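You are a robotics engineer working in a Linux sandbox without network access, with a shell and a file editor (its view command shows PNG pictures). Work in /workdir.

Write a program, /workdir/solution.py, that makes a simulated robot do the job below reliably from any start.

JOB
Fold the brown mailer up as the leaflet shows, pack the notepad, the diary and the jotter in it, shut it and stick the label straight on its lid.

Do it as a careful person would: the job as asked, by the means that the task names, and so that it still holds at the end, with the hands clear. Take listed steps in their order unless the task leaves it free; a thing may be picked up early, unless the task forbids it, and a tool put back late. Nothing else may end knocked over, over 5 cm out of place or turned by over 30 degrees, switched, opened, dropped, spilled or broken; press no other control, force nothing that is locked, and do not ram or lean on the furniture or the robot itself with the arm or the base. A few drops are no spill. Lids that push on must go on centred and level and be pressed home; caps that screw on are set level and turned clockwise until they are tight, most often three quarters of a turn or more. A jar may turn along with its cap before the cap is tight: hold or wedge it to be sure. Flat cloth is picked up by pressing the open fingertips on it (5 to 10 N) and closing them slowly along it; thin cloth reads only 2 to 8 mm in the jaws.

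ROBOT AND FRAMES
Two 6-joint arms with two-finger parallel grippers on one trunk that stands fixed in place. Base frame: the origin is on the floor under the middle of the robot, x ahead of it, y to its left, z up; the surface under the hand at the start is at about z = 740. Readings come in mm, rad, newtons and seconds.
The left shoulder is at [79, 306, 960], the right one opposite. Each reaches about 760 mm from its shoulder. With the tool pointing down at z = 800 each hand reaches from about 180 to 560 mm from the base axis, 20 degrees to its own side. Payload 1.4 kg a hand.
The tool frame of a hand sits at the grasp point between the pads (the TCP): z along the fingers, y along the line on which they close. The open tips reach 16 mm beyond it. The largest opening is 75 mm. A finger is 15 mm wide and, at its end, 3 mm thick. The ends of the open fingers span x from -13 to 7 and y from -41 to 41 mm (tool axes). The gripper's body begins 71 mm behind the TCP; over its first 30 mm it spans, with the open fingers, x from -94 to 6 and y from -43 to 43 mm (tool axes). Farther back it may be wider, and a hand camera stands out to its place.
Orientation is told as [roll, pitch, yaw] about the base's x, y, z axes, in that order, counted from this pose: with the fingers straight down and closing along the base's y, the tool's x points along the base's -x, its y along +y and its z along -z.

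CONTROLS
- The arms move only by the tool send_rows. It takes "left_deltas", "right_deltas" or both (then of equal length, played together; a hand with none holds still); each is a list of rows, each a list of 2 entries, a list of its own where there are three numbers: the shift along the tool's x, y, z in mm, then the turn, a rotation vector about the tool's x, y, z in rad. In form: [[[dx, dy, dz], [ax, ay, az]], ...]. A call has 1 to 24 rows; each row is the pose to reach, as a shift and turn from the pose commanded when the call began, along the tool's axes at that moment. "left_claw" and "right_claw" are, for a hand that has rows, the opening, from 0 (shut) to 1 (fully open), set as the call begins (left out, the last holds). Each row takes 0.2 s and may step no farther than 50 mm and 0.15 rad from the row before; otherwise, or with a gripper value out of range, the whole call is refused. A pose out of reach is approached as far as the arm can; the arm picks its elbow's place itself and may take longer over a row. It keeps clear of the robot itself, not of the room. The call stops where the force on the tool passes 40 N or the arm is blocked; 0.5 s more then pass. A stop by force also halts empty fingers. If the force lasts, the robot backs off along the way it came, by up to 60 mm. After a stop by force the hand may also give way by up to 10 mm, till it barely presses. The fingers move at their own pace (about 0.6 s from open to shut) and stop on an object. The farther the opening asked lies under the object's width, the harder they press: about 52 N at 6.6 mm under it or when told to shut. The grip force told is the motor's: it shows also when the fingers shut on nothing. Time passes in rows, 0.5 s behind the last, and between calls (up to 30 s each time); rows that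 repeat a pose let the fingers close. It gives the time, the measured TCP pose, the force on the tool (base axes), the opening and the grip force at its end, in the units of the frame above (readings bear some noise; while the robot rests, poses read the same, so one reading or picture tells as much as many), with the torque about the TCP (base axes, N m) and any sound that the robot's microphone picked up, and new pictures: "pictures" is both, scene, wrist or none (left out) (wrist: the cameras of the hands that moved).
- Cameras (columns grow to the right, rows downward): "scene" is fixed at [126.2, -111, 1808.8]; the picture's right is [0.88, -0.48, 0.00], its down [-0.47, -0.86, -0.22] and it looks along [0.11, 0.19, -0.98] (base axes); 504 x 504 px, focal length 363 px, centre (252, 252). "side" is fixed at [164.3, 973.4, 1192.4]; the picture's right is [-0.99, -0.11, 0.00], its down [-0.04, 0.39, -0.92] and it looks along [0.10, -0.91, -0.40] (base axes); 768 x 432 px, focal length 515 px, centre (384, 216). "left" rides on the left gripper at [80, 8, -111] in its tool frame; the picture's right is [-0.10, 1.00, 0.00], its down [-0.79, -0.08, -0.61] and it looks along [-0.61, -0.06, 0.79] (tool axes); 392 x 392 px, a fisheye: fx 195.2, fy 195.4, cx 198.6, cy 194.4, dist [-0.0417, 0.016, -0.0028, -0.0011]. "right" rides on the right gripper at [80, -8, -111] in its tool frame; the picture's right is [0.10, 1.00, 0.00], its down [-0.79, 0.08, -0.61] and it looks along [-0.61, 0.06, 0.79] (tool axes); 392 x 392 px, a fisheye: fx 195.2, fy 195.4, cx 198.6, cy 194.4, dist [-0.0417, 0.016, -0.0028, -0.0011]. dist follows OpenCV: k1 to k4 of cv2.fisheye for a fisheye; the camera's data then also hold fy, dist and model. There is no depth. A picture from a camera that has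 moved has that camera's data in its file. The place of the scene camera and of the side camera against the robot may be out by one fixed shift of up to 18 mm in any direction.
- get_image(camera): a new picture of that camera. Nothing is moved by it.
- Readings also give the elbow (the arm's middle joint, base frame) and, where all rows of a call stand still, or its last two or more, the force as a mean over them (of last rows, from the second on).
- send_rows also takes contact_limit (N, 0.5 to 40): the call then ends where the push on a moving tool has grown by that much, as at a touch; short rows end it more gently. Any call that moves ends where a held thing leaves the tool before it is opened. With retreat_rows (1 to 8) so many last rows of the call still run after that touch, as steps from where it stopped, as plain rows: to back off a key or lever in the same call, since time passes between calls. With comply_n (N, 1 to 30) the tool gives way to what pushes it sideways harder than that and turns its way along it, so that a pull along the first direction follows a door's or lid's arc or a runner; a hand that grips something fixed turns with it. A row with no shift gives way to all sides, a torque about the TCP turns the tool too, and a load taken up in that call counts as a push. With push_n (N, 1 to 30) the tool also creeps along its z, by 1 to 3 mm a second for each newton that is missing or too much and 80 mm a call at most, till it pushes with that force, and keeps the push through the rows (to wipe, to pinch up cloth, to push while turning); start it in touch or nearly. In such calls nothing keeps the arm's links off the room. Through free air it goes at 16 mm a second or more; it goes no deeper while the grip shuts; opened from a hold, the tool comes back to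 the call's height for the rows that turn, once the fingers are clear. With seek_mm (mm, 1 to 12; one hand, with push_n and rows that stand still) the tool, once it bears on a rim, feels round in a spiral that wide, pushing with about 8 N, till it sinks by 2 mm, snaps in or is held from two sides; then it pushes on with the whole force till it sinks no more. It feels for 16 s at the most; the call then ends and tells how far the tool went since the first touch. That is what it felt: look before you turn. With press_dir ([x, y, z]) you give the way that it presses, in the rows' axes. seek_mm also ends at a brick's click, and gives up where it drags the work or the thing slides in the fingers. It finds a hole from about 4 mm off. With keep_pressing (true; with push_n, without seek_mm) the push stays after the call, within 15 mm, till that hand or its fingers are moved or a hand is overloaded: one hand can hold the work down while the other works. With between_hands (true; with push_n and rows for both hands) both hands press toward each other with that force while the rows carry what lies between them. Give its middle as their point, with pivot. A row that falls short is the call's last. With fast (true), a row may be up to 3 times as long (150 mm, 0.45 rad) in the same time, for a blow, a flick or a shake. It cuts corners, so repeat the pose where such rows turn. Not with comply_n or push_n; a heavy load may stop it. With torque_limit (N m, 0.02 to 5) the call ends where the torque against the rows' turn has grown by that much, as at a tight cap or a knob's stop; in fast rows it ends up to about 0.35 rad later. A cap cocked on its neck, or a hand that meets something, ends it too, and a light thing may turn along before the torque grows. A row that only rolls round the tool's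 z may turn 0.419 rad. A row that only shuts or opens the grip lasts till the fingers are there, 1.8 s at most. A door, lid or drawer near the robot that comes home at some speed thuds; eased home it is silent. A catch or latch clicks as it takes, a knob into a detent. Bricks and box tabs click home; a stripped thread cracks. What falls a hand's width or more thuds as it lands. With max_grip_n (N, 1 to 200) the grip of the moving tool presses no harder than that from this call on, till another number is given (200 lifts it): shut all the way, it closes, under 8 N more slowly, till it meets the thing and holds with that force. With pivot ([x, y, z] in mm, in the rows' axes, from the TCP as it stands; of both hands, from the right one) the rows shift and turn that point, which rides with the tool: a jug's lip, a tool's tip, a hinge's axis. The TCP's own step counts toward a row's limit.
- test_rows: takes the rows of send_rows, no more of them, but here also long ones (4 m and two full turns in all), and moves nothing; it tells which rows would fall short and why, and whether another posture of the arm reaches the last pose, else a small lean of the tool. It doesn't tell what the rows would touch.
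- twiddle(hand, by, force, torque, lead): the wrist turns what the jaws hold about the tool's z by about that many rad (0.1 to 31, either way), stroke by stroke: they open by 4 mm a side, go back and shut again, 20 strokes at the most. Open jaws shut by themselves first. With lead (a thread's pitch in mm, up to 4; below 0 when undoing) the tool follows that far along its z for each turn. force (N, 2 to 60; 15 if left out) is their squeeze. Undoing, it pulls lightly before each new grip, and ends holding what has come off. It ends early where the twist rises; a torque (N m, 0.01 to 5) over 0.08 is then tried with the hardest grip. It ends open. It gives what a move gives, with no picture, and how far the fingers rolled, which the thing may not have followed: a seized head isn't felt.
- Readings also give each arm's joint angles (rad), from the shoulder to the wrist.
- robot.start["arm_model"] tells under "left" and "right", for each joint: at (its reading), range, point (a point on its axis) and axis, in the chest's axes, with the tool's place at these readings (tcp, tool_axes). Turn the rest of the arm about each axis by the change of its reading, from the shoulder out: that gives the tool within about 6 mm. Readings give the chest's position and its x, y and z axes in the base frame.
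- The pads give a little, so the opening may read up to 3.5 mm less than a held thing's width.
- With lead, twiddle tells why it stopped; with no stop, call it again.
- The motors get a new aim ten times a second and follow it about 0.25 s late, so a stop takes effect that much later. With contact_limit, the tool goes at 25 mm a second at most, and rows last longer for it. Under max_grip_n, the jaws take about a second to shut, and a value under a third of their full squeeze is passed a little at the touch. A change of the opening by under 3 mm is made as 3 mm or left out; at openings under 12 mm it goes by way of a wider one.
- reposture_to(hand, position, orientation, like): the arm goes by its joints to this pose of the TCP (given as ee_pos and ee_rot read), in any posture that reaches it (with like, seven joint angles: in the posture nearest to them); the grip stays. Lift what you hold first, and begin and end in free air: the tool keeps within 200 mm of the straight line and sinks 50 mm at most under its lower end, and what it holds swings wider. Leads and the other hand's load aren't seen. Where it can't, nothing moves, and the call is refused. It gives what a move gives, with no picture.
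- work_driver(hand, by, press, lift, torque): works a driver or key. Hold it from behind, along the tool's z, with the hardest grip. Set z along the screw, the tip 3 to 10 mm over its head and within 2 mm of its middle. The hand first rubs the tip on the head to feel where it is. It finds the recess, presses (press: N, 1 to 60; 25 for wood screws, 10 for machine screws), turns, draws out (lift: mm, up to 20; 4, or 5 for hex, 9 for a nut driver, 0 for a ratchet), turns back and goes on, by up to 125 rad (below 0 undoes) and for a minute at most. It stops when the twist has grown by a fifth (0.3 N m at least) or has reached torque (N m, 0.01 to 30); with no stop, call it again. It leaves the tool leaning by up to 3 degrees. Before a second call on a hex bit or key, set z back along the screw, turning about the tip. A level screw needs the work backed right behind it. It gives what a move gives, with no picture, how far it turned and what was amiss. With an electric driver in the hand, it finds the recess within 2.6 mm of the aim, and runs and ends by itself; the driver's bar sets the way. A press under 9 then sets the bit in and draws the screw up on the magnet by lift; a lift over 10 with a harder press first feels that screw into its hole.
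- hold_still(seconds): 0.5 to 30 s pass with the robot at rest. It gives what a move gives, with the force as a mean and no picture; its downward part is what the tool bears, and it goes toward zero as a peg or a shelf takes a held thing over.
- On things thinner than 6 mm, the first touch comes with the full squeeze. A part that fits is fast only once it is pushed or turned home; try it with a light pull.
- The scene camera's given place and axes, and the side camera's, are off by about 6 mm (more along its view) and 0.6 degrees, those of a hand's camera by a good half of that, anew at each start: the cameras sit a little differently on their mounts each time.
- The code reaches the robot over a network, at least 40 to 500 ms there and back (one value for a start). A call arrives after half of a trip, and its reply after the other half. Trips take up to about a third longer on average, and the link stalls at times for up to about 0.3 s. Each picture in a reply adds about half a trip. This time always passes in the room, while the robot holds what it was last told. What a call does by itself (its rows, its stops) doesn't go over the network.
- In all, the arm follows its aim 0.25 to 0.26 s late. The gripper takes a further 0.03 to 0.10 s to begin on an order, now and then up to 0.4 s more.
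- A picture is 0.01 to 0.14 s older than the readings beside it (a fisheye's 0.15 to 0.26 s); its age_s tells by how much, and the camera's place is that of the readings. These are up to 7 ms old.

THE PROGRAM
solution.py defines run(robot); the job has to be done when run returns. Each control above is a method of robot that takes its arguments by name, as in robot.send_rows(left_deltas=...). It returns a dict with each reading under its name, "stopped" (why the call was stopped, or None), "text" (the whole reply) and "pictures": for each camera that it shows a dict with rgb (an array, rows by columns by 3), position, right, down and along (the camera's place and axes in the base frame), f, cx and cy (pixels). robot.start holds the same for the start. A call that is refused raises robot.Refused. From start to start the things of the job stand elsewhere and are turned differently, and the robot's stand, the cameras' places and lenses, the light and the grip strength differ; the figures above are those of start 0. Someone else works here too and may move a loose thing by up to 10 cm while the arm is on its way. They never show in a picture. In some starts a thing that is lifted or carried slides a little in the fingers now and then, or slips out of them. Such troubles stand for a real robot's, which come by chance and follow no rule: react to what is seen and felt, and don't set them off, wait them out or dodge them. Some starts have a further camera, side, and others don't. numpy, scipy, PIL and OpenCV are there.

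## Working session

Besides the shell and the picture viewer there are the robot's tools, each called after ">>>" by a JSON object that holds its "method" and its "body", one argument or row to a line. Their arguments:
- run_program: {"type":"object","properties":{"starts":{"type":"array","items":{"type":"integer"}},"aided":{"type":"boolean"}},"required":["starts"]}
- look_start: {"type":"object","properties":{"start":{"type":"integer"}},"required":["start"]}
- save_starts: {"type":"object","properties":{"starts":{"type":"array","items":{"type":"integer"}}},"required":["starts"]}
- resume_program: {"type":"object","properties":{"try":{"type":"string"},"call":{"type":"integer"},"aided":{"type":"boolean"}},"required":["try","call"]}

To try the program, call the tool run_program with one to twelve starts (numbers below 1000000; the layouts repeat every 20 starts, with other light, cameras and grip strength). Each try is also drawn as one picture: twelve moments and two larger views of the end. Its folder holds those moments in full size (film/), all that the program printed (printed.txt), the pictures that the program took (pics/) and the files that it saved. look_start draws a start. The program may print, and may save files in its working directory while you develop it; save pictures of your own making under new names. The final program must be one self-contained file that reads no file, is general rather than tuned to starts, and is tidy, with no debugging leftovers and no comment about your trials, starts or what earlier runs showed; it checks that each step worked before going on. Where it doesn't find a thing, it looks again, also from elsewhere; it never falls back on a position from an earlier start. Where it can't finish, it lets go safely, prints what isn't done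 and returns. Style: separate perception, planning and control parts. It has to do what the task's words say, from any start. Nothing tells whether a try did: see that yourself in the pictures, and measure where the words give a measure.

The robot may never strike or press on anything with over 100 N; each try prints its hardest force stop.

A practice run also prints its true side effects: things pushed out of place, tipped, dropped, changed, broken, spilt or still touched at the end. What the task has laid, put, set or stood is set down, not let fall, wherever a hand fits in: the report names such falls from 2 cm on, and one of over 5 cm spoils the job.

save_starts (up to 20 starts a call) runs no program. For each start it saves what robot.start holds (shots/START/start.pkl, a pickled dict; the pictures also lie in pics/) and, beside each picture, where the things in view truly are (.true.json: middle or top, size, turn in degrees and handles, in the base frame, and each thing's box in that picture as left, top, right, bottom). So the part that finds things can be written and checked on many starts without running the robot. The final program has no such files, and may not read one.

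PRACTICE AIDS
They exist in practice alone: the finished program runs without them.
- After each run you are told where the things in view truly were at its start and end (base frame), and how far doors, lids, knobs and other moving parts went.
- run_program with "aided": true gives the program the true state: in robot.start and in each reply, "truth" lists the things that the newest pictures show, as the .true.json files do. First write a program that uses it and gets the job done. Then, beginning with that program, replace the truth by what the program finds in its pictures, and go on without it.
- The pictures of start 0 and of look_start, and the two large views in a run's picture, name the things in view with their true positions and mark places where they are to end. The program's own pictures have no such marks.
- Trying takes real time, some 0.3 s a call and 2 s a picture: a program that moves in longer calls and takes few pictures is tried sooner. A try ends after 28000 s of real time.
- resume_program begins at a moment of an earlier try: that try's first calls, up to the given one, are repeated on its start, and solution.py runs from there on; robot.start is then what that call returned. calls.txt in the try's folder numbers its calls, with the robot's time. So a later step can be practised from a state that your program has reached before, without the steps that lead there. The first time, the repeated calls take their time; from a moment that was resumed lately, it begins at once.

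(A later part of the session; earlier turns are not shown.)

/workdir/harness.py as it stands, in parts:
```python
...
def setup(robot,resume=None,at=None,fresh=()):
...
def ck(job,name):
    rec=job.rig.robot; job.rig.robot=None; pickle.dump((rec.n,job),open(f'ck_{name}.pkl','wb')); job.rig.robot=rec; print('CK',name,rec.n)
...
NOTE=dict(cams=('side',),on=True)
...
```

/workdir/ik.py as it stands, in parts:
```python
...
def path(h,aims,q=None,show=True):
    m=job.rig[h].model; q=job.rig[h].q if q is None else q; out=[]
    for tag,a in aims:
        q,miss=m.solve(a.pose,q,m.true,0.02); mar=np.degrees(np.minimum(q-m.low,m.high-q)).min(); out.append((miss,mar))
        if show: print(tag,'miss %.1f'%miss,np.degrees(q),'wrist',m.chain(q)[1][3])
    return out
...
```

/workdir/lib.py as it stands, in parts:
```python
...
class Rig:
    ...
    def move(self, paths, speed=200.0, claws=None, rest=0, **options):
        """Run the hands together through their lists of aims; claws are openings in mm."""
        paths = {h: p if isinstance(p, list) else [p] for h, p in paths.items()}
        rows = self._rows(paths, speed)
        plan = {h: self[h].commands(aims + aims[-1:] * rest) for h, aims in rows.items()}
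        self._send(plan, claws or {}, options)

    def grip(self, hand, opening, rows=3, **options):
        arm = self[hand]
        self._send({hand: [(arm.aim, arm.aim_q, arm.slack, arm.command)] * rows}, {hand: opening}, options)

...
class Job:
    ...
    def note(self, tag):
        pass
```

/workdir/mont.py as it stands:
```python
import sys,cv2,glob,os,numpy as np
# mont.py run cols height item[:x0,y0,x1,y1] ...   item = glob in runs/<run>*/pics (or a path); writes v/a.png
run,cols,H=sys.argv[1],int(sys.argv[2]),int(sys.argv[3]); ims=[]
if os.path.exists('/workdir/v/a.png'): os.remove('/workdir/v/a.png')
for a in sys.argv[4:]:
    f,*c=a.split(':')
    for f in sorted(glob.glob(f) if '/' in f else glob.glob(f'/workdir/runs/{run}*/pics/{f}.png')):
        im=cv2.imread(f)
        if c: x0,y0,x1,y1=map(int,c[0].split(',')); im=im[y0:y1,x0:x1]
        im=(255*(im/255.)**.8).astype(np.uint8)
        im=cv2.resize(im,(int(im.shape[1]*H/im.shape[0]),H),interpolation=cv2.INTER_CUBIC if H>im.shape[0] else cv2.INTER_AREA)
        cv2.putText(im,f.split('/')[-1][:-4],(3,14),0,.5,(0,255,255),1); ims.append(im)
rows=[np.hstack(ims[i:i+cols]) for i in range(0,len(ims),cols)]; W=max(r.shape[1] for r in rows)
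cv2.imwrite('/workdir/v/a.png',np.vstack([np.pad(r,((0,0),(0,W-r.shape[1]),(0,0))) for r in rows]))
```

```bash
cd /workdir && cat runs/044*/log.txt; python3 mont.py 044 5 250 'p*_side:100,100,460,400' 'p*_left'
```

```text
resumed at 127 off 0.2
 [130] laid l [  5.6  73.3 126.1] e[-2.  -0.3 -1.8] r1 F[2.2 1.9 1.2] w3 | r [  33.  -196.   200.4] e[-0.6 -0.9  0.4] r0 F[ 2.2 -0.4  0. ] w0
  TRUE[131] laid [292.7  61.3  49.7] ypr [ 0.  54.7 -0.1] back=56 front=56 Lbe=76 Lfe=87 Rfe=88 | ~Lw=13 Rbe=74
  TRUE[135] loc [293.7  61.4  50.5] ypr [ 0.1 56.5  0. ] front=57 Lbe=76 Lfe=86 Rfe=87 | ~back=57 Lw=13 Rbe=74
     box [267.3  61.3] 0.1 tilt 56.5
CK laid 135
 [139] anchored l [171.5 127.    3.1] e[-0.5  2.  -1.6] r1 F[ 3.2  0.3 12. ] w0 | r [-11.2 -47.  139.4] e[-1.4 -2.  -3.1] r0 F[ 0.8 -1.8  0.8] w0
  TRUE[140] anchored [294.2  61.2  50.8] ypr [-0.1 56.9 -0. ] back=56 front=57 Lbe=76 Rfe=87 | ~Lfe=86 Rbe=74
 [141] square l [171.5 127.    3.1] e[-0.5  2.  -1.6] r1 F[ 4.6 -0.4 12.3] w0 | r [ 70.7 -50.6 120. ] e[-26.3  -5.6  -1.8] r6 F[-8.8 -5.3 14.9] w0
  TRUE[142] square [318.5  61.3  60.4] ypr [-0.1 82.7  0. ] front=92 Lbe=76 Lfe=86 Lo=-3 Lt=-2 Rbe=73 Rfe=87 | ~back=83
 [144] pressed l [172.2 124.4  65.2] e[ 0.2 -0.5  0.5] r0 F[-1.3  0.9 -2.5] w0 | r [ 70.4 -54.3 116.2] e[-0.3 -3.8 -3.8] r1 F[ 0.2 -0.8 18.7] w0
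  TRUE[145] pressed [320.7  61.3  60.4] ypr [ 0.2 85.5  0.1] front=92 Lbe=76 Lfe=86 Lo=-2 Lt=-1 Lw=7 Rbe=73 Rfe=87 | ~back=86
  TRUE[147] loc [321.1  61.3  60.5] ypr [ 0.1 85.9  0. ] front=92 Lbe=76 Lfe=86 Lo=-2 Lt=-1 Lw=7 Rbe=73 Rfe=87 | ~back=86
     box [266.3  61.2] 0.1 tilt 85.9
CK square 147
 [149] swung l [160.9 110.4  80. ] e[ 0.6 -5.3  0. ] r1 F[-5.9  2.4  0.3] w0 | r [ 76.7 -52.2 117.2] e[ 5.  -1.7 -2.8] r2 F[ 0.7 -1.  17.9] w0
  TRUE[151] swung [323.2  61.4  60.7] ypr [ 0.1 87.8  0.1] front=92 Lbe=89 Lfe=89 Li=5 Lo=86 Lt=6 Lw=7 Rbe=73 Rfe=87 | ~back=88
CK swung 151
 [153] t45 l [143.1  73.5  45.6] e[-7.3 -7.1  0.6] r1 F[-2.2  2.4  1. ] w44 | r [ 82.4 -52.  117.3] e[10.7 -1.5 -2.7] r3 F[-2.6 -2.6 15.9] w0
  TRUE[155] t45 [325.7  61.1  60.7] ypr [ 0.2 90.   0.1] back=90 front=92 Lbe=90 Lfe=90 Li=13 Lo=90 Lt=58 Lw=7 Rfe=87 | ~Rbe=73
 [156] t90 l [116.2  70.7  43.3] e[-5.3  4.5 -1.7] r1 F[ 8.8 -0.2 -0.5] w44 | r [ 83.6 -53.7 117.2] e[11.9 -3.2 -2.9] r3 F[-1.6 -0.4 16.6] w0
  TRUE[158] t90 [319.5  60.   61.3] ypr [ 4.4 90.8  0.2] back=91 front=92 Lbe=90 Lfe=90 Li=29 Lo=90 Lw=7 Rfe=87 Ro=-4 | ~Lt=67 Rbe=73
CK t90 158
 [159] t130 l [85.7 82.5 44.2] e[-9.4  6.9 -0.8] r2 F[-1.5 -0.9 -0.7] w44 | r [ 81.8 -55.3 116.2] e[10.1 -4.8 -3.8] r3 F[-1.2  2.6 17.5] w0
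  TRUE[161] t130 [314.4  58.8  61.6] ypr [ 7.9 91.4  0.4] back=91 front=92 Lbe=90 Lfe=90 Li=67 Lo=90 Lw=6 Rbe=73 Rfe=87 Ro=-8 | ~Lt=70
CK t130 161
```

View /workdir/v/a.png

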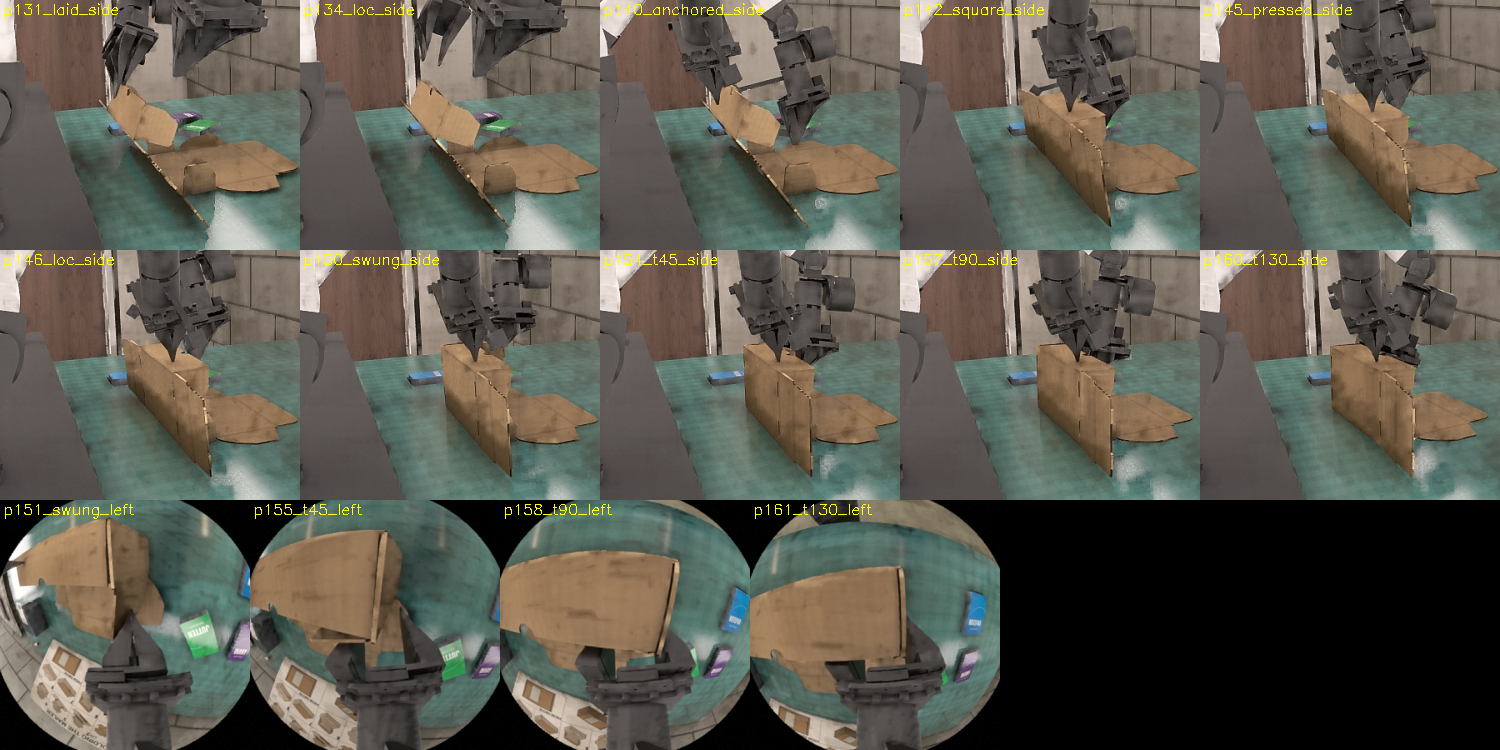

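```bash
cd /workdir
cat > solution.py <<'EOF'
import sys
sys.path.insert(0,'/workdir')
from harness import *
@guard
def run(robot):
    job,rec=setup(robot,('044','t130')); rig=job.rig
    A=job.aim; here=job.here; L,R='left','right'
    NOTE['cams']=('side','left'); job.locate()
    for w,X,v in ((32,30,96),(20,28,101),(0,28,105)):
        rig.move({L:A(L,(X,v,38),(0,-21,0),(-2,0,0),frame=job.lying)},claws={L:w},rest=4,speed=40,max_grip_n=30); job.note(f'w{w}')
    rig.grip(L,0,5,max_grip_n=200); job.note('full'); ck(job,'squeezed')
    rig.grip(L,30,5); job.note('open')
    rig.move({L:[A(L,(75,105,60),(0,-10,0),frame=job.lying),A(L,(140,60,90),(0,0,0),frame=job.lying)]}); job.note('away')
EOF
```

```text
(no output)
```

>>> {"method": "resume_program", "body": {
  "try": "runs/044_start15",
  "call": 161,
  "aided": true
}}

```text
start 15: the program ran to its end; ended at 270 s after 20 calls; force stops 0; side effects: order box front is still touched; picture: runs/045_start15/film.png
truly, at the start (base frame, mm): brown mailer middle [322.0, -11.0, 741.0], turned -82.0 degrees; notepad middle [342.0, 322.0, 748.0], turned -13.0 degrees; brown mailer inside top [326.0, -10.0, 743.0], turned -82.0 degrees; diary middle [472.0, 390.0, 748.0], turned 6.0 degrees; jotter middle [472.0, 270.0, 748.0], turned -127.0 degrees; label middle [506.0, -268.0, 815.0], turned -88.0 degrees; brown mailer front wall middle [235.0, -23.0, 741.0], turned to 0.0 degrees (shut 90.0, open 0.0); brown mailer left inner wall middle [295.0, 189.0, 741.0], turned to 0.0 degrees (shut 90.0, open 0.0); brown mailer right front ear middle [254.0, -153.0, 741.0], turned to -0.0 degrees (shut 90.0, open 0.0); brown mailer right outer wall middle [341.0, -147.0, 741.0], turned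 to 0.0 degrees (shut 90.0, open 0.0); brown mailer left wall top middle [299.0, 157.0, 741.0], turned to 0.0 degrees (shut 90.0, open 0.0); brown mailer left back ear middle [390.0, 131.0, 741.0], turned to 0.0 degrees (shut 90.0, open 0.0); brown mailer left front ear middle [219.0, 107.0, 741.0], turned to -0.0 degrees (shut 90.0, open 0.0); brown mailer back wall middle [410.0, 1.0, 741.0], turned to -0.0 degrees (shut 90.0, open 0.0); brown mailer left outer wall middle [304.0, 125.0, 741.0], turned to 0.0 degrees (shut 90.0, open 0.0); brown mailer right wall top middle [345.0, -179.0, 741.0], turned to 0.0 degrees (shut 90.0, open 0.0)
truly, at the end (base frame, mm): brown mailer middle [311.0, 57.0, 801.0], turned -80.0 degrees; notepad middle [337.0, 365.0, 748.0], turned -1.0 degrees; brown mailer inside top [313.0, 58.0, 797.0], turned -80.0 degrees; diary middle [472.0, 390.0, 748.0], turned 6.0 degrees; jotter middle [481.0, 290.0, 748.0], turned -143.0 degrees; label middle [506.0, -268.0, 815.0], turned -88.0 degrees; brown mailer front wall middle [341.0, 62.0, 859.0], turned to 91.7 degrees (shut 90.0, open 0.0); brown mailer right front ear middle [357.0, -42.0, 832.0], turned to 87.4 degrees (shut 90.0, open 0.0); brown mailer left wall top middle [352.0, 174.0, 800.0], turned to 51.6 degrees (shut 90.0, open 0.0); brown mailer left inner wall middle [344.0, 145.0, 800.0], turned to 72.0 degrees (shut 90.0, open 0.0); brown mailer right outer wall middle [333.0, -78.0, 800.0], turned to -4.1 degrees (shut 90.0, open 0.0); brown mailer left lid wing middle [405.0, 194.0, 743.0], turned to 3.1 degrees (shut 90.0, open 0.0); brown mailer lid middle [424.0, 77.0, 742.0], turned to -0.0 degrees (shut 90.0, open 0.0); brown mailer left front ear middle [320.0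, 166.0, 833.0], turned to 89.5 degrees (shut 90.0, open 0.0); brown mailer right back ear middle [357.0, -49.0, 766.0], turned to 73.4 degrees (shut 90.0, open 0.0); brown mailer left outer wall middle [321.0, 170.0, 801.0], turned to 88.0 degrees (shut 90.0, open 0.0)
truly, parts that move: brown mailer front wall turns from 90 (shut) to 0 (open) degrees: 0 at the start, 0 to 92.3 on the way, 91.7 at the end; brown mailer left inner wall turns from 90 (shut) to 0 (open) degrees: 0 at the start, -0.1 to 111.2 on the way, 72 at the end; brown mailer right front ear turns from 90 (shut) to 0 (open) degrees: -0 at the start, -0 to 87.5 on the way, 87.4 at the end; brown mailer right outer wall turns from 90 (shut) to 0 (open) degrees: 0 at the start, -9 to 0.5 on the way, -4.1 at the end; brown mailer left wall top turns from 90 (shut) to 0 (open) degrees: 0 at the start, -2.4 to 69.6 on the way, 51.6 at the end; brown mailer left back ear turns from 90 (shut) to 0 (open) degrees: 0 at the start, 0 to 90 on the way, 89.5 at the end; brown mailer left front ear turns from 90 (shut) to 0 (open) degrees: -0 at the start, -0 to 89.9 on the way, 89.5 at the end; brown mailer back wall turns from 90 (shut) to 0 (open) degrees: -0 at the start, -0 to 91.3 on the way, 90.5 at the end
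```

```bash
cd /workdir && cat runs/045*/log.txt; python3 mont.py 045 3 392 'p*_left'
```

```text
resumed at 161 off 0.5
  TRUE[163] loc [314.4  58.8  61.6] ypr [ 7.9 91.3  0.3] back=91 front=92 Lbe=90 Lfe=90 Li=68 Lo=90 Lt=69 Lw=6 Rfe=87 Ro=-8 | ~Rbe=73
     box [254.6  50.8] 7.9 tilt 91.3
 [164] w32 l [98.9 93.9 41.5] e[ 8.4 -2.1  3.5] r2 F[ 7.8 -1.1  2. ] w33 | r [ 84.5 -56.4 116.4] e[ 7.2 -5.3 -3.6] r2 F[-1.9  1.9 18.2] w0
  TRUE[166] w32 [311.   58.2  61.2] ypr [ 9.2 90.6  0.2] back=91 front=91 Lbe=90 Lfe=90 Li=71 Lo=89 Lt=70 Lw=6 Rfe=87 Ro=-9 | ~Rbe=73
 [167] w20 l [97.6 99.7 41.8] e[ 9.1 -1.3  3.8] r2 F[ 8.2 -2.3  3. ] w19 | r [ 83.6 -56.7 116.3] e[ 6.4 -5.6 -3.7] r2 F[-3.   1.  18.6] w0
  TRUE[169] w20 [310.4  57.8  60.9] ypr [ 9.4 90.5  0.1] back=90 front=92 Lbe=90 Lfe=90 Li=92 Lo=90 Lt=69 Lw=6 Rfe=87 Ro=-9 | ~Rbe=73
 [170] w0 l [ 96.8 104.3  41.9] e[ 8.3 -0.7  3.9] r2 F[ 7.5 -2.8  1.7] w9 | r [ 83.4 -56.7 116.3] e[ 6.1 -5.6 -3.8] r2 F[-3.3  2.6 19. ] w0
  TRUE[172] w0 [310.2  57.7  60.8] ypr [ 9.6 90.1  0.1] back=90 front=92 Lbe=90 Lfe=90 Li=111 Lo=90 Lt=69 Lw=6 Rfe=87 Ro=-8 | ~Rbe=73
 [173] full l [ 96.8 104.3  41.9] e[ 8.3 -0.7  3.9] r2 F[ 7.6 -2.3  2.7] w9 | r [ 83.4 -56.7 116.4] e[ 6.1 -5.6 -3.7] r2 F[-3.   2.6 19. ] w0
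  TRUE[175] full [310.2  57.7  60.8] ypr [ 9.6 90.1  0.1] back=90 front=92 Lbe=90 Lfe=90 Li=111 Lo=90 Lt=69 Lw=6 Rfe=87 Ro=-8 | ~Rbe=73
CK squeezed 175
 [176] open l [ 95.9 103.1  42.1] e[ 7.4 -1.9  4.1] r2 F[ 5.8 -2.1  3. ] w30 | r [ 83.3 -56.8 116.4] e[ 6.  -5.7 -3.7] r2 F[-2.   2.7 18.6] w0
  TRUE[178] open [309.5  57.2  60.9] ypr [10.  90.4  0.1] back=90 front=92 Lbe=90 Lfe=90 Li=95 Lo=88 Lt=61 Lw=6 Rfe=87 Ro=-4 | ~Rbe=73
 [179] away l [197.8  61.3  87.8] e[-2.7  1.3 -2.2] r0 F[ 0.3 -0.   0.5] w30 | r [ 84.1 -57.1 116.4] e[ 6.9 -6.  -3.7] r2 F[-1.7  2.7 17.6] w0
  TRUE[181] away [309.8  57.1  61.2] ypr [10.  90.8  0.2] front=92 Lfe=90 Li=72 Lo=88 Lt=52 Lw=3 Rbe=73 Rfe=87 Ro=-4 | ~back=91 Lbe=90
```

View /workdir/v/a.png

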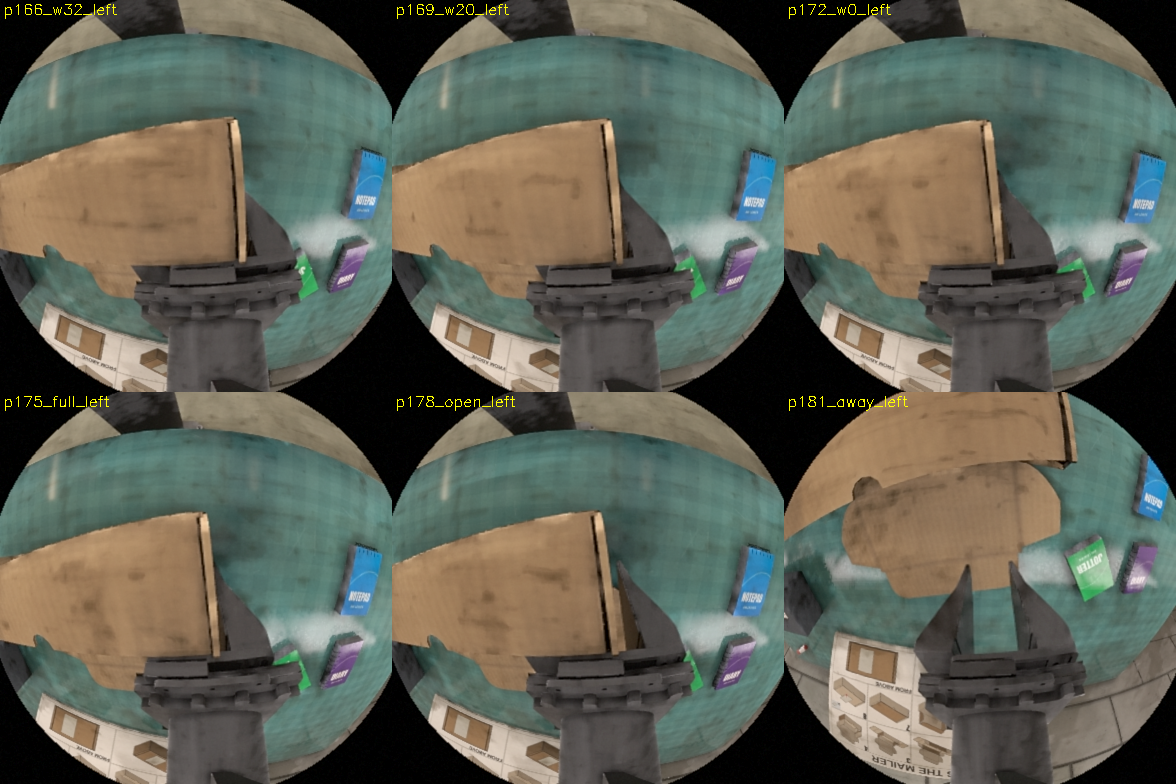

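```bash
cd /workdir && wc -l src/*.py harness.py && cat harness.py && cat solution.py
```

```text
  169 src/a_geometry.py
  122 src/b_arm.py
  179 src/c_vision.py
   96 src/d_scene.py
  154 src/e_control.py
  326 src/g_job.py
   97 harness.py
 1143 total
import sys,pickle,glob,cv2,os,time,numpy as np
import lib
from lib import *
class Rec:
    """dev wrapper: counts calls, logs, keeps pictures with truth"""
    def __init__(s,robot,n=0,verbose=True):
        s.rb=robot; s.start=robot.start; s.Refused=robot.Refused; s.n=n; s.T={}; s.job=None; s.verbose=verbose; s.tag=''
    def _do(s,name,kw):
        r=getattr(s.rb,name)(**kw); s.n+=1; s.last=r
        for c,p in (r.get('pictures') or {}).items():
            cv2.imwrite(f'pics/p{s.n:03d}{s.tag}_{c}.png',p['rgb'][...,::-1])
            pickle.dump(dict(pic=p,truth=r.get('truth'),box=getattr(s.job,'box',None),folds=dict(getattr(s.job,'folds',{}))),open(f'pics/p{s.n:03d}_{c}.pkl','wb'))
        if r.get('pictures'):
            for t in r.get('truth') or []: s.T[t['name']]=dict(t,n=s.n)
        if name=='send_rows':
            ex=[l for l in r['text'].split('\n') if l and not l.startswith(('time_s','left_','right_','chest','stops so far')) and 'allow a turn' not in l]
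            if ex: print(f'   [{s.n}]',' | '.join(ex)[:260])
        return r
    def __getattr__(s,name): return lambda **kw:s._do(name,kw)
def setup(robot,resume=None,at=None,fresh=()):
    sys.stdout=open('log.txt','w',buffering=1); np.set_printoptions(precision=1,suppress=True,linewidth=200)
    if resume:
        n,job=pickle.load(open(glob.glob(f'/workdir/runs/{resume[0]}*/ck_{resume[1]}.pkl')[0],'rb')); rec=Rec(robot,at or n); job.rig.robot=rec
        for h in fresh: job.rig[h].read(robot.start); job.rig[h].restart()
        off=np.linalg.norm(np.array(robot.start['left_ee_pos'])-job.rig['left'].reading.p) if 'left_ee_pos' in robot.start else -1
        print('resumed at',n,'off',round(off,1))
    else:
        rec=Rec(robot); job=Job(rec)
    rec.job=job; LAST.append(job)
    return job,rec
def guard(f):
    import traceback
    def run(robot):
        try: f(robot)
        except Exception as e:
            tb=traceback.extract_tb(e.__traceback__); print('EXC',type(e).__name__,str(e)[:200],[(t.name,t.lineno) for t in tb][1:])
            if LAST:
                try: show(LAST[0],'at exc'); snap(LAST[0],'exc',('side','left','right'))
                except Exception as e2: print(e2)
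    return run
LAST=[]
def ck(job,name):
    rec=job.rig.robot; job.rig.robot=None; pickle.dump((rec.n,job),open(f'ck_{name}.pkl','wb')); job.rig.robot=rec; print('CK',name,rec.n)
def show(job,tag='',hands=HANDS):
    o=[]
    for h in hands:
        a=job.rig[h]; B=job.box.inv(); t=B(a.tip(a.aim.point))
        o.append(f"{h[0]} {t} e{t-B(a.aim.place)} r{np.degrees(a.pose.gap(a.aim.pose)[1]):.0f} F{job.box.R.T@a.force} w{a.width:.0f}")
    print(f' [{job.rig.robot.n}] {tag}',' | '.join(o))
SH={'front wall':'front','back wall':'back','lid':'lid'}
for h in HANDS:
    for a,b in (('front ear','front ear'),('back ear','back ear'),('outer wall','outer'),('wall top','top'),('inner wall','inner'),('lid wing','wing')): SH[f'{h} {a}']=f'{h} {b}'
def tfolds(truth): return {SH.get(t['name'][13:],'tuck' if 'now' in t else None):t['now'] for t in truth or [] if 'now' in t}
def brief(f): return ' '.join(f"{n if ' ' not in n else n[0].upper()+''.join(w[0] for w in n.split()[1:])}={a:.0f}" for n,a in sorted(f.items()) if abs(a)>.6)
def snap(job,tag,cams=('side',)):
    rec=job.rig.robot; rec.tag='_'+tag; T=[]
    for c in cams: T+=rec.get_image(camera=c).get('truth') or []
    rec.tag=''; m=[t for t in T if t['name']=='brown mailer']
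    print(f'  TRUE[{rec.n}] {tag}',(m[-1]['centre'],m[-1]['yaw']+90,m[-1]['tilt']) if m else '',brief(tfolds(T)))
    if m: rec.box=on_table(*m[-1]['centre'][:2],m[-1]['yaw']+90)
    return tfolds(T)
CEN={'back':(88,0),'front':(-87.7,0),'lid':(174.2,0),'tuck':(257,0),'floor':(0,0)}
for h,s in SIDE.items():
    for n,c in (('back ear',(86.7,131)),('front ear',(-86.7,131)),('inner',(0,201.5)),('wing',(175.6,118.5)),('outer',(0,137.4)),('top',(0,169.8))): CEN[f'{h} {n}']=(c[0],s*c[1])
def tstate(T,box,folds):
    """true pose and folds from a truth list; unseen folds are fitted, starting from the given ones"""
    seen=tfolds(T); miss=[n for n in CREASES if n not in seen]; obs={}
    for t in T:
        if 'now' in t: obs[SH.get(t['name'][13:],'tuck')]=t
        if t['name']=='brown mailer': obs['floor']=t
    def st(x): return Pose(box.p+x[:3],rot(x[3:6]*.01)@box.R),dict(seen,**{n:folds.get(n,0)+a for n,a in zip(miss,x[6:])})
    def res(x):
        B,f=st(x); P=panel_poses(f); r=[x[6:]*.01]
        for n,t in obs.items():
            r.append((B@P[n])((*CEN[n],1.5))-t['centre']-vec(0,0,.5))
            if n!='floor': r.append(50*((B@P[n]).R@vec(*PANELS[n][2],0)-t['axis']))
        return np.concatenate(r)
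    return st(least_squares(res,np.zeros(6+len(miss))).x)
def see(job,tag,cams=('side','scene'),use=True):
    rec=job.rig.robot; rec.tag='_'+tag; T=[]
    for c in cams: T+=rec.get_image(camera=c).get('truth') or []
    rec.tag=''; B,f=tstate(T,job.box,job.folds); seen=tfolds(T)
    e=Rotation.from_matrix(B.R).as_euler('ZXY',degrees=True)[[0,2,1]]
    print(f'  TRUE[{rec.n}] {tag}',B.p-(0,0,740),'ypr',e,brief(seen),('| ~'+brief({n:a for n,a in f.items() if n not in seen})) if len(seen)<16 else '')
    job.folds=f; rec.B=B
    if use: job.box=on_table(*B.p[:2],B.yaw) if np.abs(e[1:]).max()<4 else job.box
    return B,f
NOTE=dict(cams=('side',),on=True)
def _note(job,tag):
    if NOTE['on']: show(job,tag); keep=dict(job.folds); job.folds=getattr(job,'tf',keep); job.tf=see(job,tag,NOTE['cams'],False)[1]; job.folds=keep
Job.note=_note
def _locate(job,*a,**k):
    job.folds=getattr(job,'tf',job.folds); B,f=see(job,'loc',('side','scene'),False); job.tf=dict(f); v=B.R[:,1]; yaw=np.degrees(np.arctan2(-v[0],v[1]))
    u=rz(-yaw)@B.R[:,0]; job.tilt=np.degrees(np.arctan2(-u[2],u[0]))
    job.box=on_table(*(B((59,0,1.5))[:2]-rz(yaw)[:2,0]*(59+1.5*np.sin(np.radians(job.tilt)))),yaw)
    if abs(job.tilt)>4: print('     box',job.box.p[:2],round(yaw,1),'tilt',round(job.tilt,1))
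Job.locate=_locate
import sys
sys.path.insert(0,'/workdir')
from harness import *
@guard
def run(robot):
    job,rec=setup(robot,('044','t130')); rig=job.rig
    A=job.aim; here=job.here; L,R='left','right'
    NOTE['cams']=('side','left'); job.locate()
    for w,X,v in ((32,30,96),(20,28,101),(0,28,105)):
        rig.move({L:A(L,(X,v,38),(0,-21,0),(-2,0,0),frame=job.lying)},claws={L:w},rest=4,speed=40,max_grip_n=30); job.note(f'w{w}')
    rig.grip(L,0,5,max_grip_n=200); job.note('full'); ck(job,'squeezed')
    rig.grip(L,30,5); job.note('open')
    rig.move({L:[A(L,(75,105,60),(0,-10,0),frame=job.lying),A(L,(140,60,90),(0,0,0),frame=job.lying)]}); job.note('away')
```

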